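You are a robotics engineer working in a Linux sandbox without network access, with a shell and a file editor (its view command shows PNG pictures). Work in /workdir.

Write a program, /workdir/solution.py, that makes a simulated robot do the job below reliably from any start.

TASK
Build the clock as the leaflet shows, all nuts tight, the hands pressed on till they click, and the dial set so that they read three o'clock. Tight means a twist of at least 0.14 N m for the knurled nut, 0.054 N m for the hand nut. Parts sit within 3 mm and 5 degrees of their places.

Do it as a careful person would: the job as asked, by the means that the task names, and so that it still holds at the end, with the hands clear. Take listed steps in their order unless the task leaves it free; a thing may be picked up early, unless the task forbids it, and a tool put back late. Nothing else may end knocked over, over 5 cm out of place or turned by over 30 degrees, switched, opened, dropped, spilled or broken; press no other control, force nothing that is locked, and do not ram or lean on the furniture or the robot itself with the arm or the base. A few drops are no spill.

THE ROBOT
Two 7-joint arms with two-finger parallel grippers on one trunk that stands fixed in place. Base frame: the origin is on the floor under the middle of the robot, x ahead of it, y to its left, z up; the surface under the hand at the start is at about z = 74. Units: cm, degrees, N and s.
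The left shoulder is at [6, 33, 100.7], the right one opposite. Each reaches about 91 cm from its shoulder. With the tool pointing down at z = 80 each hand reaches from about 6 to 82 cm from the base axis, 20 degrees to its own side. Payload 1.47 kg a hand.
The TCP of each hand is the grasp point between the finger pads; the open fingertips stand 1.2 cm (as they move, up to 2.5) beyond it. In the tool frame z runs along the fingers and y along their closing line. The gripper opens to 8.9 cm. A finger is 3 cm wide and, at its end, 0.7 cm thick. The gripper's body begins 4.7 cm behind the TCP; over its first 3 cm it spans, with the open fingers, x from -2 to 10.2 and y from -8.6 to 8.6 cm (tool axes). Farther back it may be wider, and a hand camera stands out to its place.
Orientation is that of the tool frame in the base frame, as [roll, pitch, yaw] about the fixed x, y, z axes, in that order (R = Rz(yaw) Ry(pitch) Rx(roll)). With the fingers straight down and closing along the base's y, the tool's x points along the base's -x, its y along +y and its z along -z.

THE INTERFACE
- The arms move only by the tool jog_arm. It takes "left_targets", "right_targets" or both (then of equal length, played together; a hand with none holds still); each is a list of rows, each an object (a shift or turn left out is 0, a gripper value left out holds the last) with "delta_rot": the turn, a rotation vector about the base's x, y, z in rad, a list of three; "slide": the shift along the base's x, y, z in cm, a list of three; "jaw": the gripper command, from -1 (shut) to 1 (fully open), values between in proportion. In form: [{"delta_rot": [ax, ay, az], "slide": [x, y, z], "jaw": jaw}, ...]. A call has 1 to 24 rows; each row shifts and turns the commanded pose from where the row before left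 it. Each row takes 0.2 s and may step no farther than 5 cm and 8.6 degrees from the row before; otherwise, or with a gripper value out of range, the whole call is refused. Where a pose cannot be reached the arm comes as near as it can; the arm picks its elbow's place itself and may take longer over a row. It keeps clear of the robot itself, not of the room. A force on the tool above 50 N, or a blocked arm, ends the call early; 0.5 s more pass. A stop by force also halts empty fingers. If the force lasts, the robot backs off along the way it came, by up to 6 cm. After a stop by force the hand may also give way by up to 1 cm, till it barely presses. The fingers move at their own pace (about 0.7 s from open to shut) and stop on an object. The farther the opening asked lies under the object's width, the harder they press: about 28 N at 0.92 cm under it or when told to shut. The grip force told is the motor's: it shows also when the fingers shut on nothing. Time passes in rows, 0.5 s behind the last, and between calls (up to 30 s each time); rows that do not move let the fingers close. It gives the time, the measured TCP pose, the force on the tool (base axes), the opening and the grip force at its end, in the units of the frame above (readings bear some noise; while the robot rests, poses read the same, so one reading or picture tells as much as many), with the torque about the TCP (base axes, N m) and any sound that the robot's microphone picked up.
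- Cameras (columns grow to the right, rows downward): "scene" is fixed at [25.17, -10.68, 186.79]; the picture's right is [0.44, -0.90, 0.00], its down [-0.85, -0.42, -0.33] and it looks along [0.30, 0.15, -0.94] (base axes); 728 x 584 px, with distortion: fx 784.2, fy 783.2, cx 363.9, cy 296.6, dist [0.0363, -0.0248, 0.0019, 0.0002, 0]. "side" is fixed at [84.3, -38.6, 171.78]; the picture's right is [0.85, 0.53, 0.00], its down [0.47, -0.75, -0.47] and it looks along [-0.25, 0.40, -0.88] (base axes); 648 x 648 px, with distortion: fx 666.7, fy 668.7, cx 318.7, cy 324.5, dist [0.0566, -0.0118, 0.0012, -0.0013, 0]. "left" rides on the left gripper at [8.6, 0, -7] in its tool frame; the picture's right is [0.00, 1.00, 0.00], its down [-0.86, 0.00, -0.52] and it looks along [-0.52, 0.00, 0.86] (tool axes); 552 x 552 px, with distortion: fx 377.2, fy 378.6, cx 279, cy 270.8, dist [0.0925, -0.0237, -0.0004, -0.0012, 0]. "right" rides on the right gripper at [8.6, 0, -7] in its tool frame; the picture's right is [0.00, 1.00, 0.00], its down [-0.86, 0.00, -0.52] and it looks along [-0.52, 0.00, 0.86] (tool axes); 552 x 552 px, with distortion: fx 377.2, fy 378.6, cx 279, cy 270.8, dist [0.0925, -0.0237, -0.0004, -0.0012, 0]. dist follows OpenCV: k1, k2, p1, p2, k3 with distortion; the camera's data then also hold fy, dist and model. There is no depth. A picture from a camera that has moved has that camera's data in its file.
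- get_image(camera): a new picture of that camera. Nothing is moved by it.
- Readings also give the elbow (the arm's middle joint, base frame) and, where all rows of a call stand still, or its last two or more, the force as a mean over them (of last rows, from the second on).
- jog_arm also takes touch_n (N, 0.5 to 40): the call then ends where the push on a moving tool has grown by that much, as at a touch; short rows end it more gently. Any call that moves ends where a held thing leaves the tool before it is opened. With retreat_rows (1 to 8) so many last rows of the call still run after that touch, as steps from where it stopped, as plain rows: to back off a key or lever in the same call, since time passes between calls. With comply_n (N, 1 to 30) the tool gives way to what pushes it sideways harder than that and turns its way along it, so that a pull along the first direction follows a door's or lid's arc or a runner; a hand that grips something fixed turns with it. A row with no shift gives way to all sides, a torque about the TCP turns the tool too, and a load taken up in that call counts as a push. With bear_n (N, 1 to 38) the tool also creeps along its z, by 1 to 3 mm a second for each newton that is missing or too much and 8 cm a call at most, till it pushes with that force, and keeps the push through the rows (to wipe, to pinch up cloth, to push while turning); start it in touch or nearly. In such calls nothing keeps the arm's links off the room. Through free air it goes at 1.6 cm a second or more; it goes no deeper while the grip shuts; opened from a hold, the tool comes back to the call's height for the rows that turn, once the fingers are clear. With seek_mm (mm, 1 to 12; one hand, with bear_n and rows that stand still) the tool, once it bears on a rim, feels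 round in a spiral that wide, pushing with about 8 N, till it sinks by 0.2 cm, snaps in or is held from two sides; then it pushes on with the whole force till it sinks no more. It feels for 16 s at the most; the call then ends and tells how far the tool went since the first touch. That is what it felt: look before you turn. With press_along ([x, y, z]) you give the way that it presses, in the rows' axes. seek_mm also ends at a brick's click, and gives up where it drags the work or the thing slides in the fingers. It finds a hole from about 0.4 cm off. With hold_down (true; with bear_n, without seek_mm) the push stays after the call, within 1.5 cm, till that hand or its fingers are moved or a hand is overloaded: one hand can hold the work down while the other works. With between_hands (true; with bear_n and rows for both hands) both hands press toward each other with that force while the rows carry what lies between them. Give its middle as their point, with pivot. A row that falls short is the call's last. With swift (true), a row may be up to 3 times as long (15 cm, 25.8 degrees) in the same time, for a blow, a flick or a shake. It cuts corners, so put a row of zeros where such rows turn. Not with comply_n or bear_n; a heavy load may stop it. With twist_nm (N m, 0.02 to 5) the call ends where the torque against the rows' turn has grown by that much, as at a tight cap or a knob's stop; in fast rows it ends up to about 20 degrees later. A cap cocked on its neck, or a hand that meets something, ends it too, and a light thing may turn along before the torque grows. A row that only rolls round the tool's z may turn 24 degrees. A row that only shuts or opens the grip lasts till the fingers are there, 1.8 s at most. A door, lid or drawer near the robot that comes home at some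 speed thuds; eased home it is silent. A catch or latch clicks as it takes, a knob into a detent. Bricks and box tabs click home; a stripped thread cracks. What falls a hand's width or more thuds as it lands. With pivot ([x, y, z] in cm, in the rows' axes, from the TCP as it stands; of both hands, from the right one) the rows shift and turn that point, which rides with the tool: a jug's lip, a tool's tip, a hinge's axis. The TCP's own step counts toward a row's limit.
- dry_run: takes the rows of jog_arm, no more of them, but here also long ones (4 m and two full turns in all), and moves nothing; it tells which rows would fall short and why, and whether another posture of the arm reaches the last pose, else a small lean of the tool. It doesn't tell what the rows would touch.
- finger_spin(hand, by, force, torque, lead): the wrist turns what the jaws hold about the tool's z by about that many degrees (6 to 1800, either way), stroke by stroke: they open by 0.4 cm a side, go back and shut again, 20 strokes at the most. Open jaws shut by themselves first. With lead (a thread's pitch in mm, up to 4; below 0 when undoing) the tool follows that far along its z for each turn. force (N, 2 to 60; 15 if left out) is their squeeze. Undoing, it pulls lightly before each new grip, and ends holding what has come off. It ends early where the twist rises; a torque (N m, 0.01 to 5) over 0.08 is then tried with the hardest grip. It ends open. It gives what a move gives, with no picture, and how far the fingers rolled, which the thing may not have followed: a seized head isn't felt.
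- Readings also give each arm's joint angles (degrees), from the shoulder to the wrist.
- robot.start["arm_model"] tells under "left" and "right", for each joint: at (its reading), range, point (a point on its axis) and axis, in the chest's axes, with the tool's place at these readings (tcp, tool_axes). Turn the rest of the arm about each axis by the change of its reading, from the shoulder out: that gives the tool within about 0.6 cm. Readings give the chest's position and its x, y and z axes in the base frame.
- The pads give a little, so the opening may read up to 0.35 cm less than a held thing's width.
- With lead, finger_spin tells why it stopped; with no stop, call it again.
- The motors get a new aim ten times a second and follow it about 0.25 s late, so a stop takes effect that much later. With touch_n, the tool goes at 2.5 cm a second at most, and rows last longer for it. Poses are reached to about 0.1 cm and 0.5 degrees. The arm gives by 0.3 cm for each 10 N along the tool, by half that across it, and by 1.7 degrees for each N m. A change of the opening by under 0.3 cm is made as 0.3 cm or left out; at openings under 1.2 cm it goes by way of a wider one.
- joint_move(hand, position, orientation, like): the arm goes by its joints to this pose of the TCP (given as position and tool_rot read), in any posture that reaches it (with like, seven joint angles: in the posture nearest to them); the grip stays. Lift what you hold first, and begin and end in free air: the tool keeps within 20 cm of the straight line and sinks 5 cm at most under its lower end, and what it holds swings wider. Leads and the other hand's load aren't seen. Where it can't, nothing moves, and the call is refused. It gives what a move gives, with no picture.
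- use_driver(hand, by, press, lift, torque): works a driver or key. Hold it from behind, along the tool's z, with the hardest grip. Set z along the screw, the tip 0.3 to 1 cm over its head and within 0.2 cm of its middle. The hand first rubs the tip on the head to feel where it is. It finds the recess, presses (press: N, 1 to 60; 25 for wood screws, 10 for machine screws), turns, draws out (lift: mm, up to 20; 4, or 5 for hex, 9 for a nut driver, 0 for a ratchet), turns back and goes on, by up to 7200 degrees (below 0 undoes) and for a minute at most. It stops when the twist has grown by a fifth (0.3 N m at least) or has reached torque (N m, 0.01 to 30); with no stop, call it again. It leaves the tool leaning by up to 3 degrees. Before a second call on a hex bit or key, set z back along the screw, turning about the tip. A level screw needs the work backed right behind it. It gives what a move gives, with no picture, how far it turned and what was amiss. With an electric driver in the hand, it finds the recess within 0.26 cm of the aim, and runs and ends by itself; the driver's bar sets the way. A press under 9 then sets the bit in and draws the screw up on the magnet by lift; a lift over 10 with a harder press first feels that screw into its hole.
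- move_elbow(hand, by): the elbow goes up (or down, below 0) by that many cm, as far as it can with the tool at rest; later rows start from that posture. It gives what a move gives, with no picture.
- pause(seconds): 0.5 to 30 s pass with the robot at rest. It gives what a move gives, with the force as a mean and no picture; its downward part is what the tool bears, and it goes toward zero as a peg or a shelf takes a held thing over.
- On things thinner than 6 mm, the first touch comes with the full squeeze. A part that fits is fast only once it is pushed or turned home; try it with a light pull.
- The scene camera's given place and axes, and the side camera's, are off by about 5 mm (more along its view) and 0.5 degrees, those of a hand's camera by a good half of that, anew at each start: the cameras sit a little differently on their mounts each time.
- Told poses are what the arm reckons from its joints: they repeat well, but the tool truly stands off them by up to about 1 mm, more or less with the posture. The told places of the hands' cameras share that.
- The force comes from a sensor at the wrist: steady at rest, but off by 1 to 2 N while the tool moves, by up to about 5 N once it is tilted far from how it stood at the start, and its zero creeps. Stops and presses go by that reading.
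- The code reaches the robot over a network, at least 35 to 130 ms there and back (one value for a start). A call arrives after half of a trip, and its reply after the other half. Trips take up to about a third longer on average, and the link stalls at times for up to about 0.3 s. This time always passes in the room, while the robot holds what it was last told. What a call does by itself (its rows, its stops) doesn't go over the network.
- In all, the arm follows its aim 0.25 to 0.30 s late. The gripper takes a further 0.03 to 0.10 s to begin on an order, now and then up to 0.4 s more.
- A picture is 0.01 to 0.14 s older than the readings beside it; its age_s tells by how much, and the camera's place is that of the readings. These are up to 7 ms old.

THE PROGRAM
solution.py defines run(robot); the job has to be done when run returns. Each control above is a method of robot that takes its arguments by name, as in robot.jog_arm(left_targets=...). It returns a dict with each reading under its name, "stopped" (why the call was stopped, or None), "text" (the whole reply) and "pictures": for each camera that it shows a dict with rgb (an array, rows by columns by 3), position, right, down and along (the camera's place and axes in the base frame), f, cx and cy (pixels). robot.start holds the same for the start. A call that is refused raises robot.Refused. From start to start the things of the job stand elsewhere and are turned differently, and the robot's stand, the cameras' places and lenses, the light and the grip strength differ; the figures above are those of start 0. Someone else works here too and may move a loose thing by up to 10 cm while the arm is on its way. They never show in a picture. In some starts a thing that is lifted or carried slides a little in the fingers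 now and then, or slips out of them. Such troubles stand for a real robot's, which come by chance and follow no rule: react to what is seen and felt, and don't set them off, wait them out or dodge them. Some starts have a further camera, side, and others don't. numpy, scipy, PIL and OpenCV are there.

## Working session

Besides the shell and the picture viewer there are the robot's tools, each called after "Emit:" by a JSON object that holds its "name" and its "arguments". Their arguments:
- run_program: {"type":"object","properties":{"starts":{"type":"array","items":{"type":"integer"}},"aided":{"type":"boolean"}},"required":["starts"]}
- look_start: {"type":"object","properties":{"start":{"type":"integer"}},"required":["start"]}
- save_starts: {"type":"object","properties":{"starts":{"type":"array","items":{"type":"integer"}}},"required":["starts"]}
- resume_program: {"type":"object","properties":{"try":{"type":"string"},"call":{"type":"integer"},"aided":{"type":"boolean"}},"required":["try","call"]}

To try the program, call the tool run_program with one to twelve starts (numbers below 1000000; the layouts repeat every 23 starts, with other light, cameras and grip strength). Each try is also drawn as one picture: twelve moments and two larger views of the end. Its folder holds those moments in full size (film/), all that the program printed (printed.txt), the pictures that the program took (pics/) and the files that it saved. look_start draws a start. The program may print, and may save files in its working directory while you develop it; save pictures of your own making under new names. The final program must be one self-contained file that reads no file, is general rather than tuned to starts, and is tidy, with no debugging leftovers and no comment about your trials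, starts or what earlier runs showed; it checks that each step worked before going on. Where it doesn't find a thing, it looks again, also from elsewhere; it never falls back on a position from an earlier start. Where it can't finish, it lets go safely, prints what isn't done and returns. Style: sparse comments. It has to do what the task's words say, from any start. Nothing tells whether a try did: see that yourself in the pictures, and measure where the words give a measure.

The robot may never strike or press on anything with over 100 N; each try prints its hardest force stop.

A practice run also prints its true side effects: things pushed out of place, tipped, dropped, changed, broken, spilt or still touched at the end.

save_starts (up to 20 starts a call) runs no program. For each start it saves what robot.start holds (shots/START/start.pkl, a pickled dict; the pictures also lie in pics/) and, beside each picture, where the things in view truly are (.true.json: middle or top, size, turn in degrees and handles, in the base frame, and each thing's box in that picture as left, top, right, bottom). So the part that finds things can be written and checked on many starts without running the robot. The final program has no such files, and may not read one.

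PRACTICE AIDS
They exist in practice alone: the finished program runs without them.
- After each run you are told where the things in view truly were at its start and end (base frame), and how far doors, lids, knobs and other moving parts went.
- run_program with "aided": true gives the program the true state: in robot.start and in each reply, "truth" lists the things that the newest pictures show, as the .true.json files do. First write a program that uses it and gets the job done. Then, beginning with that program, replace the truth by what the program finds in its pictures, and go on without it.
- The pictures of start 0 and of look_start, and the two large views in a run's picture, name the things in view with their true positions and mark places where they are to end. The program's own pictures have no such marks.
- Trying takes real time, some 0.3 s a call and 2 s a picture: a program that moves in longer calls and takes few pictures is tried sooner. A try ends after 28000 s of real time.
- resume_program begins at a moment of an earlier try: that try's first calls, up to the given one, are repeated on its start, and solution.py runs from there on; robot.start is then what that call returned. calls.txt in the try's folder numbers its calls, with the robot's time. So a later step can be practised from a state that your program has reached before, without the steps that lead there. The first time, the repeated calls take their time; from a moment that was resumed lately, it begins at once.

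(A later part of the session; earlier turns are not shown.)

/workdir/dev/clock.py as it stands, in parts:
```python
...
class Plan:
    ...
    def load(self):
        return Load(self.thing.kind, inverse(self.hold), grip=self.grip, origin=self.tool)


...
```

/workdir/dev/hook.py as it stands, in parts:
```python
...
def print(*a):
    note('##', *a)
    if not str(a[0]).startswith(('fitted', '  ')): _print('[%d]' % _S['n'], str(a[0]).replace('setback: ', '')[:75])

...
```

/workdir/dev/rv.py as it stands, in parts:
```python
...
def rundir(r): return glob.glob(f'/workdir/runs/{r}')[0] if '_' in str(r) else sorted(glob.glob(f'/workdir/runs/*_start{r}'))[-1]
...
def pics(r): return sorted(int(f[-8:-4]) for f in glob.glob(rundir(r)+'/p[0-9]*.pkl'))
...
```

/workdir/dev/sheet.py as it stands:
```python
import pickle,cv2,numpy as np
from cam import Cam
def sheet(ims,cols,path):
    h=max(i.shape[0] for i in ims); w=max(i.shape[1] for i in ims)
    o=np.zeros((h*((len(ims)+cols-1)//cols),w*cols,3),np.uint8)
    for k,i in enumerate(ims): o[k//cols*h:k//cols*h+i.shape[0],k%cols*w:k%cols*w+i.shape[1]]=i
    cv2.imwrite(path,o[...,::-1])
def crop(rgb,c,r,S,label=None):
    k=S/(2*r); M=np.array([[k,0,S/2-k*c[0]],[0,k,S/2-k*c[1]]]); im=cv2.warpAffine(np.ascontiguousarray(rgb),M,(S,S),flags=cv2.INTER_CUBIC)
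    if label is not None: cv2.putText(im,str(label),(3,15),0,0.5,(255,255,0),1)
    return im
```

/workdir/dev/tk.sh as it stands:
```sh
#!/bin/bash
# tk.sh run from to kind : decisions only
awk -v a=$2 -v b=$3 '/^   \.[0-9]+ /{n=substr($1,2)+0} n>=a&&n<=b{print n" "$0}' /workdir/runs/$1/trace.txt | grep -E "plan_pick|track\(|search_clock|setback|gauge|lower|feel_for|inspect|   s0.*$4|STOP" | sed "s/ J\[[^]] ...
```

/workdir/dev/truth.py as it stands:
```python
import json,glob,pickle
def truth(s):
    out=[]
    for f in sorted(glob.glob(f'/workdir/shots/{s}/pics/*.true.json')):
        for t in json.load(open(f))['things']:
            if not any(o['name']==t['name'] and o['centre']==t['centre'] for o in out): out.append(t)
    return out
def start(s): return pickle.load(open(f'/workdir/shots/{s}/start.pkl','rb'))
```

```bash
cd /workdir/dev; ./tk.sh 025_start92 854 1100 "minute hand"; echo; ./tk.sh 025_start92 337 420 anchor; grep -n "inspect.*plate" ../runs/025_start92/trace.txt | cut -c1-150; python - <<'E'
from rv import *
r='025_start92'; last=None
for n in pics(r):
    if 380<n<700:
        p,T,rep=pickle.load(open(rundir(r)+'/p%04d.pkl'%n,'rb'))
        a=[t['yaw'] for t in T if t['name']=='clock anchor']; b=[t['yaw'] for t in T if t['name']=='clock plinth']
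        if a and b and (a,b)!=last: print(n,a,b,end='; '); last=(a,b)
E
```

```text
883 s0.61 [37.18 10.5 74.] y89 t0 | err [-0.06 -0.06 0.] y178.4 T 180
883 plan_pick: cost 1.1 right direct True w1.4 pitch 0 lean 0
886 track: False s0.73 [37.3 10.45 74.14] y90 t11 | err [0.06 -0.06 0.11] y179.4 T 180
886 plan_pick: cost 1.3 right direct True w1.4 pitch 0 lean 11
890 track: False s0.65 [37.39 10.55 74.] y92 t0 | err [0.15 -0.11 0.] y-179.3 T 180
890 plan_pick: cost 0.9 right direct True w1.4 pitch 0 lean 0
894 track: True s0.66 [37.35 10.6 74.] y92 t0 | err [0.11 -0.07 0.] y-179.2 T 180
896 track: False s0.71 [37.17 10.45 74.19] y90 t15 | err [0.01 0.02 0.44] y178.8 T 180
896 plan_pick: cost 2.1 left direct True w1.4 pitch 0 lean 15
901 track: False s0.65 [37.16 10.66 74.] y90 t0 | err [-0.08 0.08 0.] y178.6 T 180
901 ## setback: the minute hand does not lie still
931 s0.63 [36.97 10.47 74.15] y90 t12 | err [-0.12 -0.12 0.62] y179.3 T 180
931 plan_pick: cost 1.6 right direct True w1.4 pitch 0 lean 12
934 track: False s0.68 [37.35 10.57 74.] y91 t0 | err [0.11 -0.06 0.] y-180.0 T 180
934 plan_pick: cost 0.9 right direct True w1.4 pitch 0 lean 0
938 track: False s0.74 [37.32 10.45 74.14] y90 t12 | err [0.07 -0.06 0.1] y179.4 T 180
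938 plan_pick: cost 1.3 right direct True w1.4 pitch 0 lean 12
942 track: False s0.64 [37.37 10.55 74.] y92 t0 | err [0.13 -0.11 0.] y-179.2 T 180
942 plan_pick: cost 0.9 right direct True w1.4 pitch 0 lean 0
946 track: True s0.67 [37.33 10.57 74.] y92 t0 | err [0.08 -0.09 0.] y-179.3 T 180
948 track: False s0.72 [37.2 10.46 74.16] y90 t13 | err [-0. -0.01 0.32] y179.1 T 180
948 ## setback: the minute hand does not lie still
978 s0.58 [37.11 10.44 74.] y93 t0 | err [-0.13 -0.26 0.] y-178.3 T 180
978 plan_pick: cost 1.1 right direct True w1.4 pitch 0 lean 0
981 track: True s0.67 [37.34 10.58 74.] y92 t0 | err [0.1 -0.09 0.] y-179.2 T 180
983 track: False s0.72 [37.19 10.45 74.17] y90 t14 | err [0.01 -0. 0.37] y179.0 T 180
983 plan_pick: cost 2.3 right direct True w1.4 pitch 0 lean 14
987 track: False s0.65 [37.36 10.28 74.4] y89 t34 | err [0.19 0.09 0.56] y177.7 T 180
987 plan_pick: cost 6.1 left direct True w1.4 pitch 0 lean 34
992 track: False s0.57 [37.05 9.95 74.57] y85 t54 | err [-0.07 0.07 0.61] y174.3 T 180
992 plan_pick: cost 7.7 left direct True w1.4 pitch 0 lean 54
996 track: False s0.72 [37.12 10.23 74.36] y89 t31 | err [-0.05 -0. 0.53] y178.0 T 180
996 ## setback: the minute hand does not lie still
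1026 s0.61 [37.13 10.5 74.] y89 t0 | err [-0.11 -0.07 0.] y178.4 T 180
1026 plan_pick: cost 1.1 right direct True w1.4 pitch 0 lean 0
1029 track: False s0.74 [37.31 10.46 74.15] y90 t12 | err [0.07 -0.04 0.14] y179.3 T 180
1029 plan_pick: cost 1.3 right direct True w1.4 pitch 0 lean 12
1033 track: False s0.66 [37.36 10.56 74.] y92 t0 | err [0.12 -0.11 0.] y-179.1 T 180
1033 plan_pick: cost 0.9 right direct True w1.4 pitch 0 lean 0
1037 track: False s0.74 [37.27 10.52 74.46] y91 t12 | err [-0.01 -0.03 0.27] y-180.0 T 180
1037 plan_pick: cost 1.2 right direct True w1.4 pitch 0 lean 12
1041 track: True s0.70 [37.31 10.41 74.2] y91 t16 | err [0.05 -0.08 0.12] y179.6 T 180
1043 track: True s0.67 [37.18 10.37 74.24] y90 t20 | err [-0.02 -0. 0.38] y178.6 T 180
1046 ## setback: the fingers missed the minute hand
1076 s0.64 [36.67 9.76 74.13] y80 t11 | err [-0.11 -0.05 0.55] y-179.9 T 180
1076 plan_pick: cost 1.5 right direct True w1.4 pitch 0 lean 11
1079 track: False s0.71 [37.04 9.79 74.] y80 t0 | err [0.13 -0.01 0.] y-179.6 T 180
1079 plan_pick: cost 0.8 right direct True w1.4 pitch 0 lean 0
1083 track: True s0.70 [37.04 9.79 74.] y80 t0 | err [0.14 -0.01 0.] y-179.6 T 180
1085 track: True s0.69 [37.05 9.8 74.] y81 t0 | err [0.14 -0.01 0.] y-179.4 T 180
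1089 gauge: s0.72 inhand [0. -0.08 2.82] lean 0.0 [37.09 9.72 74.] y80 t0 | err [0.18 -0.07 -0.] y-178.8 T 180
1098 lower: True dz -0.08 off [-0.14 0.1]

366 s0.64 [73.64 49.2 74.] y-90 t0 | err [-0.21 -0.1 0.] y-0.6 T 0
366 plan_pick: cost 3.3 left direct True w1.2 pitch 0 lean 0
369 track: True s0.63 [73.66 49.28 74.] y-90 t0 | err [-0.19 -0.02 0.] y-0.7 T 0
371 track: True s0.58 [73.73 49.3 74.] y-89 t0 | err [-0.12 -0. 0.] y-0.3 T 0
375 gauge: s0.48 inhand [0.02 -0.01 5.61] lean 0.0 [73.74 49.3 74.08] y-89 t0 | err [-0.11 -0.01 0.08] y0.3 T 1
385 lower: True dz -0.01 off [0.13 -0.02]
389 inspect: s0.66 dz 0.10 yaw -1.9 [57.97 1.55 76.62] y-92 t0 | err [-0.08 -0.03 0.12] y0.5 T 0
398 inspect: s0.65 dz 0.10 yaw -3.3 [57.98 1.61 76.62] y-94 t0 | err [-0.07 -0.06 0.12] y0.1 T 0
407 inspect: s0.66 dz 0.11 yaw -0.8 [58. 1.62 76.63] y-91 t0 | err [-0.05 0.04 0.13] y-0.4 T 0
407 plan_pick: cost 2.0 left direct True w1.4 pitch 10 lean 10
411 track: True s0.67 front plate at [71.25 -2.43 74.] y80 t0 | err [-0.15 -0.03 0.05] y0.1 T 0
413 track: True s0.67 front plate at [71.26 -2.43 74.] y80 t0 | err [-0.14 -0.03 0.05] y-0.1 T 0
417 gauge: s0.62 inhand [-0.09 -0.01 3.34] lean 10.0 front plate at [71.31 -2.49 74.05] y80 t0 | err [-0.09 0.02 0.
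419 ## setback: TEST drop of the front plate
713:inspect(0.1s): s0.51 dz -0.02 yaw 180.0 front plate at [55.86  6.19 80.79] y89 t0 | err [-0.14 -0.01  0.04] y0.4 true tilt 0 foot 80.8
382 [-91.0] [-91.0]; 389 [-93.0] [-91.0]; 398 [-94.0] [-91.0]; 407 [-91.0] [-91.0]; 425 [-88.0] [-91.0]; 469 [-97.0] [-91.0]; 626 [-97.0] [-90.0]; 
```

```bash
cd /workdir; wc -l dev/src/*.py; cat dev/cfg.json; cat dev/src/a_base.py dev/src/b_shapes.py
```

```text
    85 dev/src/a_base.py
   317 dev/src/b_shapes.py
   244 dev/src/c_vision.py
   385 dev/src/d_find.py
   217 dev/src/e_arm.py
   192 dev/src/f_plan.py
   676 dev/src/g_job.py
  2116 total
{"nospin": true, "drop": 0.6}
"""Builds the clock kit: finds each part with the hand cameras, fits it, and checks it.

Units are cm, degrees and N. Poses are 4x4 matrices; a part's origin is the middle of its foot.
"""
from copy import copy
from dataclasses import dataclass
from functools import cached_property
from itertools import islice

import cv2
import numpy as np
from scipy.optimize import linear_sum_assignment
from scipy.spatial import ConvexHull, cKDTree
from scipy.spatial.transform import Rotation

TABLE = 74.0
X, Y, Z = np.eye(3)


# ---------------------------------------------------------------- poses

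def frame(position=(0, 0, 0), rotation=None):
    pose = np.eye(4)
    pose[:3, 3] = position
    if rotation is not None:
        pose[:3, :3] = rotation
    return pose


def shift(x=0.0, y=0.0, z=0.0):
    return frame((x, y, z))


def turn(axis, degrees):
    x, y, z = axis
    cross = np.array([[0, -z, y], [z, 0, -x], [-y, x, 0]])
    angle = np.radians(degrees)
    return frame(rotation=np.eye(3) + np.sin(angle) * cross + (1 - np.cos(angle)) * cross @ cross)


def inverse(pose):
    return frame(-pose[:3, 3] @ pose[:3, :3], pose[:3, :3].T)


def apply(pose, points):
    return np.asarray(points, float) @ pose[:3, :3].T + pose[:3, 3]


def heading(pose):
    return np.degrees(np.arctan2(pose[1, 0] - pose[0, 1], pose[0, 0] + pose[1, 1]))


def tilt(pose):
    return np.degrees(np.arccos(np.clip(pose[2, 2], -1, 1)))


def wrap(degrees, period=360):
    return (degrees + period / 2) % period - period / 2


def apart(a, b):
    return float(np.linalg.norm(a[:3, 3] - b[:3, 3]))


def rotation_between(a, b):
    return Rotation.from_matrix(b[:3, :3] @ a[:3, :3].T).as_rotvec()


def aimed(yaw, pitch=0.0):
    """The tool pointing down with its camera toward yaw; pitch lifts the camera's side."""
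    return turn(Z, yaw) @ turn(Y, -pitch) @ turn(X, 180)


def grid(xs, ys):
    return np.stack(np.meshgrid(xs, ys, indexing="ij"), -1).reshape(-1, 2)


def at_height(points, z):
    return np.c_[points, np.full(len(points), z)]


def span(low, high, step):
    return np.linspace(low, high, max(2, int(np.ceil((high - low) / step)) + 1))


# ---------------------------------------------------------------- shapes

GREEN, STEEL, WOOD, BRASS, MAHOGANY, COPPER, BLUE, DARK = range(8)


class Shape:
    """Edge samples by which a thing is recognised, and surface points that the hand must miss.

    An edge shows when just one of its two faces is turned to the camera. It is judged by the
    change of material across it and, with the share given as shading, by its direction.
    """

    def __init__(self, colour, middle, radius, period=0, grain=0.2):
        self.colour, self.middle, self.radius = colour, np.array(middle, float), radius
        self.period, self.grain, self.reversible = period, grain, False
        self.edges = np.zeros((0, 15), np.float32)
        self.cloud = np.zeros((0, 3))

    @cached_property
    def hull(self):
        return self.cloud[ConvexHull(self.cloud).vertices]

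    @cached_property
    def attitudes(self):
        """The ways in which the thing can lie on a flat top, other than upright."""
        ups = -ConvexHull(self.cloud).equations[:, :3]
        if not self.period:
            ups = np.c_[np.hypot(ups[:, 0], ups[:, 1]), np.zeros(len(ups)), ups[:, 2]]
        steady = []
        for up in ups[(np.abs(ups[:, 2]) if self.reversible else ups[:, 2]) < 0.97]:
            if any(up @ other > np.cos(np.radians(25)) for other in steady):
                continue
            heights = (self.cloud - self.middle) @ up
            support = (self.cloud - self.middle - np.outer(heights, up))[heights < heights.min() + 0.04]
            outward = spokes(24) @ Rotation.align_vectors([Z], [up])[0].as_matrix()
            if np.ptp(support, axis=0).max() > 0.8 and (support @ outward.T).max(0).min() > -0.2:
                steady.append(up)
        return [frame(rotation=Rotation.align_vectors([Z], [up])[0].as_matrix()) for up in steady]

    @cached_property
    def few_edges(self):
        """For a rough search: every other sample, but all those of round walls."""
        wall = self.edges[:, 5] != 0
        rest = self.edges[~wall][::2].copy()
        rest[:, 13] *= 2
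        return np.vstack([self.edges[wall], rest])

    def edge(self, points, tangent, face, other, colour, weight, shading=0.5):
        columns = [np.broadcast_to(c, points.shape) for c in (points, tangent, face, other)]
        extra = np.tile([colour, weight / len(points), shading], (len(points), 1))
        self.edges = np.vstack([self.edges, np.hstack(columns + [extra])]).astype(np.float32)

    def border(self, points, tangent, face, colour, weight, shading=0.5, sideways=False):
        """The edge of a flat face; with sideways, also as it shows when the face is seen edge on."""
        self.edge(points, tangent, Z * face, 0, colour, weight, shading)
        if sideways:
            side = np.cross(tangent, Z * face)
            self.edge(points, tangent, Z * face, 0.55 * side + 0.83 * Z * face, colour, weight, shading)

    def rim(self, radius, z, colour, weight=1.0, at=(0, 0), face=1, inner=False, count=20, **manner):
        out = spokes(count)
        tangent = np.cross(Z, out) * face * (-1 if inner else 1)
        self.border(out * radius + [*at, z], tangent, face, colour, weight, **manner)

    def outline(self, corners, z, colour, weight=1.0, step=0.5, face=1, closed=True, **manner):
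        corners = at_height(corners, z)
        sides = list(zip(corners, np.roll(corners, -1, 0)))[:None if closed else -1]
        total = sum(np.linalg.norm(b - a) for a, b in sides)
        for a, b in sides:
            length = np.linalg.norm(b - a)
            count = max(1, round(length / step))
            along = (np.arange(count)[:, None] + 0.5) / count
            self.border(a + along * (b - a), (b - a) / length * face, face, colour, weight * length / total, **manner)

    def wall(self, radius, heights, colour, weight=1.0, at=(0, 0), count=14):
        for z in heights:
            self.edge(spokes(count) * radius + [*at, z], -Z, spokes(count, 0.5), spokes(count, -0.5),
                      colour, weight * count / 2 / len(heights))

    def horizon(self, profile, colour, weight=1.0, count=20):
        """The line on a polished dome below which it mirrors the table."""
        out = spokes(count)
        normals = [(out * rise - Z * run) / np.hypot(run, rise) for run, rise in np.diff(profile, axis=0)]
        mirrors = [2 * normal[:, 2:] * normal - 0.8 * Z for normal in normals]
        for (radius, z), above, below in zip(profile[1:], mirrors[1:], mirrors):
            self.edge(out * radius + Z * z, np.cross(Z, out), above, below, colour, weight)

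    def tube(self, radius, bottom, top, at=(0, 0), inner=0.0):
        rings = [(radius, z) for z in span(bottom, top, 0.4)]
        rings += [(r, top) for r in np.arange(inner, radius - 0.2, 0.45)]
        self.cloud = np.vstack([self.cloud] + [spokes(int(r * 18) + 1) * r + [*at, z] for r, z in rings])

    def slab(self, xs, ys, top, step=0.4, pose=np.eye(4)):
        points = grid(span(*xs, step), span(*ys, step))
        self.cloud = np.vstack([self.cloud, apply(pose, at_height(points, top))])


def spokes(count, phase=0.0):
    angle = (np.arange(count) + phase) * 2 * np.pi / count
    return np.c_[np.cos(angle), np.sin(angle), np.zeros(count)]


def rectangle(x, y):
    return [(-x, -y), (x, -y), (x, y), (-x, y)]


def mirrored(side):
    return [(x, -y) for x, y in side] + [(x, y) for x, y in side[::-1] if y]


def add_hub(shape, above, below, pinion=0.615):
    shape.rim(0.615, 4.2, STEEL, 0.8, count=12, sideways=True)
    shape.rim(0.27, 4.2, DARK, 0.8, count=8)
    shape.wall(0.615, span(above + 0.3, 3.9, 0.7), STEEL, 0.8 if below else 0.3)
    shape.rim(pinion, 0.03, STEEL, 0.6, face=-1, count=12, sideways=True)
    shape.rim(0.27, 0, DARK, 0.5, face=-1, count=8)
    if below:
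        shape.wall(pinion, span(0.3, below - 0.6, 0.7), STEEL, 0.45 * (below - 0.6))
    shape.tube(0.6, 0, 4.2)


def wheel(colour, top, inner, outer):
    shape = Shape(colour, (0, 0, top), outer + 0.08)
    add_hub(shape, top, top - 0.3, pinion=0.82)
    for z, face in ((top, 1), (top - 0.3, -1)):
        shape.rim(outer, z, colour, 1.2, face=face, count=24, shading=0.2, sideways=True)
        shape.rim(inner, z, colour, 0.8, face=face, inner=True)
    shape.tube(outer - 0.08, top - 0.3, top)
    return shape


def barrel():
    shape = Shape(BRASS, (0, 0, 1.4), 2.85)
    add_hub(shape, 1.4, 0)
    shape.rim(2.17, 1.4, BRASS, 1.0, count=24, shading=1)
    shape.rim(2.79, 0.58, BRASS, 2.0, count=28, shading=0.2, sideways=True)
    shape.rim(2.79, 0.28, BRASS, 2.0, face=-1, count=28, shading=0.2, sideways=True)
    shape.tube(2.72, 0.28, 0.6, inner=2.2)
    shape.tube(2.15, 0.6, 1.4)
    return shape


def anchor():
    shape = Shape(BLUE, (0, -0.15, 2.3), 2.6, period=360)
    add_hub(shape, 2.95, 2.65)
    for side in (-1, 1):
        arm = turn(Z, -90 + side * 53.6)
        corners = apply(arm, [(x, y, 0) for x, y in mirrored([(0.8, 0.25), (2.32, 0.25), (2.57, 0)])])
        shape.outline(corners[:, :2], 2.95, BLUE, 0.9, 0.35, closed=False, sideways=True)
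        shape.outline(corners[:, :2], 2.65, BLUE, 0.9, 0.35, face=-1, closed=False, sideways=True)
        for z in (2.65, 2.95):
            shape.slab((0.6, 2.5), (-0.25, 0.25), z, pose=arm)
    shape.rim(0.79, 2.95, BLUE, 0.4, count=12, sideways=True)
    shape.rim(0.79, 2.65, BLUE, 0.4, face=-1, count=12, sideways=True)
    shape.tube(0.79, 2.65, 2.95, inner=0.79)
    return shape


def knob(colour, radius, height, hole, period=0):
    shape = Shape(colour, (0, 0, height / 2), radius, period)
    for z, face in ((height, 1), (0, -1)):
        shape.rim(radius, z, colour, 1.2, face=face, count=16, sideways=True)
        shape.rim(hole, z, DARK, 0.8, face=face, count=8)
    shape.wall(radius, (0.3 * height, 0.7 * height), colour, 0.3)
    shape.tube(radius, 0, height)
    shape.reversible = not period
    return shape


def pointer(side, yaw):
    shape = knob(BLUE, 0.72, 1.0, 0.27, period=360)
    corners = apply(turn(Z, yaw), [(x, y, 0) for x, y in mirrored(side)])[:, :2]
    for z, face in ((0.2, 1), (0, -1)):
        shape.outline(corners, z, BLUE, 2.5, 0.35, face=face, closed=False, sideways=True)
        shape.slab((0.7, side[-1][0]), (-0.2, 0.2), z, pose=turn(Z, yaw))
    shape.radius = side[-1][0]
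    return shape


def bell():
    shape = Shape(STEEL, (0, 0, 1.0), 2.35)
    angles = np.radians(np.linspace(0, 80, 10))
    shape.horizon(np.c_[np.cos(angles), np.sin(angles)] ** 0.7 * (2.45, 1.82), STEEL, 1.5)
    shape.rim(0.33, 1.8, DARK, 1.0, count=12)
    shape.rim(2.3, 0, STEEL, 1.0, face=-1)
    for radius, bottom, top in ((2.35, 0, 0.6), (1.9, 0.6, 1.2), (1.3, 1.2, 1.8)):
        shape.tube(radius, bottom, top, inner=max(0.0, 2 * radius - 2.6))
    return shape


PEGS = [(4.55, 1.2), (-4.55, -1.2)]
PILLARS = [(7.81, -1.5), (-7.81, -1.5)]
BELL_PILLAR = (-8.81, 4.51)
CENTRE_PIN = (0, -1.5)
PINS = {"barrel": (-3.51, -1.5), "centre wheel": CENTRE_PIN, "copper wheel": (2.2, -3.5),
        "escape wheel": (4.7, -2.41), "anchor": (4.7, 0.51)}


def plate():
    shape = Shape(BRASS, (0, 0, 0.4), 9.6, period=180, grain=0.4)
    shape.outline(rectangle(9.2, 2.69), 0.4, BRASS, 3.0, 0.7)
    shape.rim(0.7, 1.7, BRASS, 0.4, count=12)
    shape.rim(0.32, 1.7, DARK, 0.5, count=8)
    for x, _ in PILLARS:
        shape.rim(0.36, 0.4, BRASS, 0.25, at=(x, 0), inner=True, count=8)
    for peg in PEGS:
        shape.rim(0.44, 1.2, BRASS, 0.2, at=peg, count=8, shading=1)
        shape.tube(0.44, 0.4, 1.7, at=peg)
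    shape.slab((-9.2, 9.2), (-2.7, 2.7), 0.4)
    shape.slab((-9.2, 9.2), (-2.7, 2.7), 0, step=20)
    shape.tube(0.7, 0.4, 1.7)
    return shape


def ring():
    shape = Shape(STEEL, (0, 0, 0.3), 5.85, period=360, grain=0.4)
    shape.rim(5.82, 0.3, STEEL, 1.5, count=48)
    shape.rim(3.58, 0.3, STEEL, 1.0, inner=True, count=32)
    for peg in PEGS:
        shape.rim(0.24, 0.3, DARK, 0.35, at=peg, count=8)
    shape.tube(5.85, 0, 0.3, inner=3.6)
    return shape


def posts():
    """What stands on the plinth; its outline alone does not tell one end from the other."""
    shape = Shape(BRASS, (0, 0, 2.45), 14.2, period=360, grain=0.7)
    for at, shoulder in ((PILLARS[0], 6.8), (PILLARS[1], 6.8), (BELL_PILLAR, 6.1)):
        shape.rim(0.7, shoulder, BRASS, 0.2, at, count=10)
        shape.wall(0.54, (3.8, 4.6, 5.4), BRASS, 0.15, at)
        shape.wall(0.29, (shoulder + 0.7, shoulder + 1.2), STEEL, 0.15, at)
        shape.tube(0.7, 2.5, shoulder, at)
        shape.tube(0.3, shoulder, shoulder + 1.6, at)
    for at in PINS.values():
        shape.tube(0.24, 2.5, 11.5 if at == CENTRE_PIN else 6.6, at)
    return shape


def plinth():
    shape = posts()
    shape.outline(rectangle(9.965, 6.069), 2.45, BRASS, 4.0, 0.6)
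    shape.slab((-12, 12), (-7.5, 7.5), 2.45, step=0.6)
    shape.slab((-12, 12), (-7.5, 7.5), 0, step=3)
    return shape


def board():
    shape = Shape(WOOD, (0, 0, 1.0), 13.5, period=180, grain=0.7)
    shape.outline(rectangle(11, 7.8), 1.0, WOOD, 1.0, 0.8)
    shape.slab((-11, 11), (-7.8, 7.8), 1.0, step=0.5)
    shape.slab((-11, 11), (-7.8, 7.8), 0, step=3)
    for peg in grid((-7, 0, 7), (-4, 4)):
        shape.tube(0.2, 1.0, 2.4, peg)
    return shape


SHAPES = {
    "plinth": plinth(), "board": board(), "front plate": plate(), "chapter ring": ring(),
    "barrel": barrel(), "centre wheel": wheel(BRASS, 1.95, 1.75, 2.28),
    "copper wheel": wheel(COPPER, 2.4, 1.46, 1.96), "escape wheel": wheel(STEEL, 2.92, 1.16, 1.66),
    "anchor": anchor(), "bell": bell(),
    "minute hand": pointer([(0.7, 0.23), (4.9, 0.12), (5.4, 0)], 90),
    "hour hand": pointer([(0.7, 0.18), (2.25, 0.18), (2.66, 0.56), (3.8, 0)], 0),
    "knurled nut": knob(BRASS, 1.09, 1.2, 0.32), "hand nut": knob(STEEL, 0.85, 1.08, 0.27),
}


# ---------------------------------------------------------------- the gripper

OPEN = 8.89


def tip(opening):
    """How far the fingertips stand beyond the TCP."""
    return np.sqrt(5.5 ** 2 - (opening / 2 - 0.9) ** 2) - 3.03


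def finger_boxes(opening):
    """Corners (low, high) in the tool frame."""
    end, face = tip(opening), opening / 2
    one = np.array([[(-1.58, face, end - 3.9), (1.58, face + 0.71, end)],
                    [(-0.9, face + 0.7, end - 3.9), (0.9, face + 1.35, end - 0.9)],
                    [(-1.9, face + 0.3, end - 5.2), (1.9, face + 2.4, end - 3.2)],
                    [(-1.9, face + 0.2, -4.7), (1.9, max(5.2, face + 4.1), end - 4.6)]])
    other = one.copy()
    other[:, :, 1] = -one[:, ::-1, 1]
    return np.vstack([one, other])


BODY_BOXES = np.array([[(-2.2, -5.5, -7.7), (2.2, 5.5, -4.7)],
                       [(2.0, -2.3, -10.5), (10.6, 2.3, -4.7)],
                       [(-5.2, -5.5, -14.0), (4.5, 5.5, -7.7)],
                       [(-5.5, -5.5, -27.0), (5.5, 5.5, -14.0)]])
PALM_BOX = np.array([[(-2.2, -5.5, -6.0), (2.4, 5.5, -4.1)]])


def corners_of(boxes):
    picks = np.array([[i >> 2, i >> 1 & 1, i & 1] for i in range(8)])
    return boxes[:, picks, np.arange(3)]


def open_fingers():
    """The outline that the open fingers show to the hand's own camera."""
    shape = Shape(DARK, (0, 0, 0), 5.0)
    face = OPEN / 2
    lines = [((1.585, face + 0.704, -0.2), (1.585, face + 0.704, 0.77), 12),
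             ((1.435, face + 0.6, 1.12), (1.435, face + 0.3, 1.12), 4),
             ((1.1, face, 1.051), (-1.1, face, 1.051), 14),
             ((-1.451, face, 0.65), (-1.451, face, -2.15), 20)]
    for side in (1, -1):
        for a, b, count in lines:
            points = np.linspace(a, b, count) * [1, side, 1]
            along = (points[-1] - points[0]) / np.linalg.norm(points[-1] - points[0])
            shape.edge(points, along * side, -Z, 0, DARK, count)
    return shape
```

```bash
cd /workdir; cat dev/src/c_vision.py
```

```text
# ---------------------------------------------------------------- pictures

# Each material's run of (log R/G, log B/G), counted from the colour of the table's green top.
CHROMA = {GREEN: [(-0.1, -0.05), (0.07, 0.07)], STEEL: [(0.17, 0.28), (0.3, 0.06)],
          WOOD: [(0.35, -0.02), (0.45, -0.12)], BRASS: [(0.38, -0.38), (0.5, -0.58), (0.8, -0.9)],
          MAHOGANY: [(0.4, 0.16), (0.66, -0.06)], COPPER: [(0.6, -0.2), (0.9, -0.38)],
          BLUE: [(-0.02, 0.48), (-0.15, 0.95)]}
CAMERA = frame((8.63, 0, -7.01)) @ turn(Y, -31.13) @ turn(Z, 90)


def colour_table():
    cells = grid(np.arange(256), np.arange(256)) / 80 - 1.6
    runs = [np.vstack([np.linspace(a, b, 12) for a, b in zip(run, run[1:])]) for run in CHROMA.values()]
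    gaps = np.stack([np.min([np.sum((cells - c) ** 2, 1) for c in run], 0) for run in runs], -1)
    likeness = np.exp(-(gaps - gaps.min(1, keepdims=True)) / (2 * 0.085 ** 2))
    return (255 * likeness / likeness.sum(1, keepdims=True)).astype(np.uint8).reshape(256, 256, -1)


COLOURS = colour_table()


def table_colour(pictures):
    logs = np.log(np.vstack([p["rgb"][:330:5, ::5].reshape(-1, 3) for p in pictures]) + 8.0)
    chroma = logs[:, ::2] - logs[:, 1:2]
    green = chroma[(chroma[:, 0] < -0.03) & (chroma[:, 1] < 0)]
    return np.median(green, 0) if len(green) else np.zeros(2)


def slopes(image):
    image = cv2.GaussianBlur(image, (0, 0), 0.7)
    return cv2.Sobel(image, cv2.CV_32F, 1, 0) / 8, cv2.Sobel(image, cv2.CV_32F, 0, 1) / 8


def packed(*layers):
    return np.clip(np.dstack(layers) * 127 + 128.5, 1, 255).astype(np.uint8)


def told_camera(picture):
    left, _, right = np.linalg.svd(np.array([picture[k] for k in ("right", "down", "along")], float).T)
    return frame(picture["position"], left @ right)


class View:
    """An undistorted hand camera picture with its material and edge maps at several scales."""

    def __init__(self, picture, mount, green, opening, side=None):
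        self.lens = np.array([[picture["f"], 0, picture["cx"]],
                              [0, picture.get("fy", picture["f"]), picture["cy"]], [0, 0, 1]], float)
        self.size = picture["rgb"].shape[1::-1]
        where = cv2.initUndistortRectifyMap(self.lens, np.array(picture.get("dist", np.zeros(5)), float),
                                            None, self.lens, self.size, cv2.CV_32FC1)
        self.rgb = cv2.remap(np.ascontiguousarray(picture["rgb"]), *where, cv2.INTER_CUBIC,
                             borderMode=cv2.BORDER_REPLICATE)
        self.tool = told_camera(picture) @ inverse(CAMERA)
        self.pose = self.tool @ mount
        self.matrix = self.lens @ inverse(self.pose)[:3]
        self.green, self.side, self.levels = green, side, {}
        self.clear = np.zeros(self.rgb.shape[:2], np.uint8)
        self.clear[3:-3, 3:-3] = 255
        self.clear[(np.min(where, 0) < 2) | (where[0] > self.size[0] - 3) | (where[1] > self.size[1] - 3)] = 0
        if opening is not None:
            self.clear = self.without(apply(self.tool, corners_of(np.vstack([finger_boxes(opening), PALM_BOX])))).clear

    def pixels(self, points):
        image = np.asarray(points) @ self.matrix[:, :3].T + self.matrix[:, 3]
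        return image[..., :2] / np.maximum(image[..., 2:], 0.5)

    def without(self, clouds):
        """The same picture with the outlines of these clouds left out."""
        hidden = np.zeros_like(self.clear)
        for cloud in clouds:
            cv2.fillConvexPoly(hidden, cv2.convexHull(np.clip(self.pixels(cloud), -3000, 3000).astype(np.int32)), 255)
        part = copy(self)
        part.clear, part.levels = self.clear & ~cv2.dilate(hidden, np.ones((5, 5), np.uint8)), {}
        return part

    def window(self, point, radius):
        """The part of the picture round a point, or None if that is out of sight."""
        outline = self.pixels(point + spokes(12) @ self.pose[:3, :3].T * radius)
        low = np.clip(outline.min(0) - 12, 0, self.size).astype(int)
        high = np.clip(outline.max(0) + 12, 0, self.size).astype(int)
        if (high - low).min() < 32:
            return None
        part = copy(self)
        part.rgb, part.clear = (image[low[1]:high[1], low[0]:high[0]] for image in (self.rgb, self.clear))
        part.matrix = self.matrix - np.outer([*low, 0], self.matrix[2])
        part.size, part.levels = tuple(high - low), {}
        return part

    def scale_at(self, point):
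        return self.lens[0, 0] / np.linalg.norm(self.pose[:3, 3] - point)

    def level_for(self, point, grain):
        return int(np.clip(round(np.log2(grain * self.scale_at(point))), 0, 4))

    def materials(self, level):
        logs = np.log(cv2.GaussianBlur(self.rgb.astype(np.float32), (0, 0), 0.6) + 8)
        cell = np.clip((logs[..., ::2] - logs[..., 1:2] - self.green + 1.6) * 80 + 0.5, 0, 255).astype(np.uint8)
        shares = COLOURS[cell[..., 0], cell[..., 1]]
        glare = np.clip((self.rgb[..., 1] - 205.0) * 10, 0, 255).astype(np.uint8)
        for metal in (STEEL, BRASS, COPPER):
            shares[..., metal] = np.maximum(shares[..., metal], glare)
        for _ in range(level):
            shares = cv2.pyrDown(shares)
        return shares

    def maps(self, level):
        """Edge directions with the clear mask, and the stacked slopes of all materials."""
        if level not in self.levels:
            image, clear = self.rgb.astype(np.float32), self.clear
            for _ in range(level):
                image, clear = cv2.pyrDown(image), cv2.pyrDown(clear)
            dx, dy = slopes(np.sqrt(image + 4))
            xx, yy, xy = (dx * dx).sum(2), (dy * dy).sum(2), (dx * dy).sum(2)
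            energy = 0.5 * (xx + yy) + cv2.GaussianBlur(xx + yy, (0, 0), 2.0) + 0.12
            edges = packed((xx - yy) / energy, 2 * xy / energy, (clear > 160) * 1.0)
            shares = self.materials(level)
            layers = [packed(*slopes(shares[..., i] * np.float32(3.2 / 255))) for i in range(DARK)]
            dx, dy = slopes(np.log(image.max(2) + 8) * -4.5)
            length = np.maximum(1, 0.6 + 0.4 * np.hypot(dx, dy) * 1.6)
            self.levels[level] = edges, np.vstack(layers + [packed(dx / length, dy / length)]), shares
        return self.levels[level]

    def indices(self, points, level):
        last = (np.array(self.size) - 1) // 2 ** level
        return np.clip(np.round(self.pixels(points) / 2 ** level), 0, last).astype(int).T

    def shares_at(self, points, level):
        """The materials that show at these points, and whether each point is in sight."""
        edges, _, shares = self.maps(level)
        u, v = self.indices(points, level)
        return shares[v, u] / 255, edges[v, u, 2] > 128

    def colours_at(self, points):
        u, v = self.indices(points, 0)
        return self.rgb[v, u][self.clear[v, u] > 0]


def agreement(shape, poses, views, grain, rough=False):
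    """How well the shape's edges lie on like edges of the pictures: about 0 to 1 for each pose."""
    samples = shape.few_edges if rough else shape.edges
    faces, others = samples[:, 6:9].T, samples[:, 9:12].T
    middles = poses[:, :3, :3] @ shape.middle + poses[:, :3, 3]
    total, weight = np.zeros((2, len(poses)))
    for view in views:
        half = np.array(view.size) / 2
        seen = np.flatnonzero((np.abs(view.pixels(middles) - half) < half + 25 * shape.radius - 20).all(1))
        if not len(seen):
            continue
        level = view.level_for(middles[seen].mean(0), grain)
        edges, atlas, _ = view.maps(level)
        for part in np.array_split(seen, len(seen) * len(samples) // 60000 + 1):
            eye = np.einsum("ni,nij->nj", view.pose[:3, 3] - poses[part, :3, 3], poses[part, :3, :3])
            front = eye.astype(np.float32) @ faces > (faces * samples[:, :3].T).sum(0)
            shows = front ^ (eye.astype(np.float32) @ others > (others * samples[:, :3].T).sum(0))
            used = shows.any(0)
            if not used.any():
                continue
            rows, front, shows = samples[used].T, front[:, used], shows[:, used]
            camera = (view.matrix @ poses[part]).astype(np.float32)
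            image, along = camera[:, :, :3] @ rows[:3] + camera[:, :, 3:], camera[:, :, :3] @ rows[3:6]
            depth = np.maximum(image[:, 2], 0.5)
            u, v = image[:, 0] / depth, image[:, 1] / depth
            du, dv = along[:, 0] - u * along[:, 2], along[:, 1] - v * along[:, 2]
            length = np.hypot(du, dv) + 1e-3
            du, dv, u, v = du / length, dv / length, u / 2 ** level, v / 2 ** level
            edge = cv2.remap(edges, u, v, cv2.INTER_LINEAR, borderValue=(128, 128, 128)) - np.float32(128)
            slope = cv2.remap(atlas, u, v + rows[12] * len(edges), cv2.INTER_LINEAR) - np.float32(128)
            across = edge[..., 0] * (dv * dv - du * du) - edge[..., 1] * 2 * du * dv
            inward = (slope[..., 0] * dv - slope[..., 1] * du) * np.where(front, np.float32(1), np.float32(-1))
            count = shows * (edge[..., 2] > 100) * rows[13] * np.minimum(1, length / view.lens[0, 0])
            total[part] += (count * (inward + rows[14] * (across - inward))).sum(1) / 127
            weight[part] += count.sum(1)
    return total / (weight + 0.25)


def fit(shape, pose, views, spread, grains, axes=None, top=None, trust=0.003, rounds=8, count=64):
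    """Climbs to the best pose nearby by repeated sampling, from coarse to fine.

    spread tells how far the pose may be off along and about the axes (cm, degrees); 0 holds
    that freedom. With top, the shape's lowest point stays at that height.
    """
    axes = frame(apply(pose, shape.middle)) if axes is None else axes
    spread = np.array(spread, float)
    free = np.flatnonzero(spread)

    def poses_for(draws):
        steps = np.zeros((len(draws), 6))
        steps[:, free] = draws * spread[free]
        moves = np.tile(np.eye(4), (len(steps), 1, 1))
        moves[:, :3, :3] = Rotation.from_rotvec(np.radians(steps[:, 3:])).as_matrix()
        moves[:, :3, 3] = steps[:, :3]
        poses = axes @ moves @ (inverse(axes) @ pose)
        if top is not None:
            poses[:, 2, 3] = top - (poses[:, 2, :3] @ shape.hull.T).min(1)
        return poses

    rng = np.random.default_rng(0)
    mean, cover = np.zeros(len(free)), np.eye(len(free))
    unit = np.repeat([1, 57 / max(shape.radius, 1.0)], 3)[free] / spread[free]
    for grain in grains:
        cover = cover + np.diag(np.minimum(0.5, 0.7 * grain * unit) ** 2)
        for _ in range(rounds):
            draws = mean + rng.standard_normal((count, len(free))) @ np.linalg.cholesky(cover).T
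            draws[0] = mean
            scores = agreement(shape, poses_for(draws), views, grain) - trust * (draws ** 2).sum(1)
            best = draws[np.argsort(-scores)[:count // 7]]
            cover = 0.3 * cover + 0.7 * (best - mean).T @ (best - mean) / len(best) + 1e-8 * np.eye(len(free))
            mean = best.mean(0)
    poses = poses_for(mean[None])
    return poses[0], float(agreement(shape, poses, views, grains[-1])[0])


def slide_between(shape, in_hand, before, after, farthest):
    """How far a held part has sunk in the fingers between two pictures, and how alike it looks in them."""
    samples = shape.edges[shape.edges[:, 8] >= 0]
    eye = apply(inverse(before.tool @ in_hand), before.pose[:3, 3]) - samples[:, :3]
    samples = samples[((eye * samples[:, 6:9]).sum(1) > 0) ^ ((eye * samples[:, 9:12]).sum(1) > 0)]
    points, weights = apply(in_hand, samples[:, :3]), np.where(samples[:, 12] == DARK, 3, 1) * samples[:, 13]
    around = grid(np.arange(-3, 4), np.arange(-3, 4))

    def pattern(view, sunk):
        where = view.pixels(apply(view.tool, points) - sunk * Z)[:, None] + around
        edges = cv2.remap(view.maps(0)[0], where.astype(np.float32), None, cv2.INTER_LINEAR) / 127 - 1.008
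        return edges[..., :2] * (edges[..., 2:] > 0.8) * np.sqrt(weights)[:, None, None]

    reference, slides = pattern(before, 0), np.arange(-0.4, farthest, 0.025)
    likeness = [np.sum(reference * now) / np.sqrt(np.sum(reference ** 2) * np.sum(now ** 2) + 1e-6)
                for now in (pattern(after, sunk) for sunk in slides)]
    return float(slides[np.argmax(likeness)]), float(max(likeness))


def camera_mount(pictures, green):
    """Where the camera truly sits on its hand, from the outline of the open fingers."""
    blend = dict(pictures[0], rgb=np.mean([p["rgb"] for p in pictures], 0).astype(np.uint8))
    view = View(blend, CAMERA, green, None)
    shape, axes = open_fingers(), view.tool @ CAMERA
    tool = fit(shape, view.tool, [view], (0.3, 0.3, 0.6, 0, 0, 0), (0.5, 0.25, 0.12), axes, rounds=9, count=128)[0]
    axes = tool @ frame(rotation=CAMERA[:3, :3])
    tool, score = fit(shape, tool, [view], (0.1, 0.1, 0.1, 0.3, 0.3, 0.4), (0.06, 0.03), axes,
                      trust=0.001, rounds=20, count=128)
    return inverse(tool) @ view.pose, score
```

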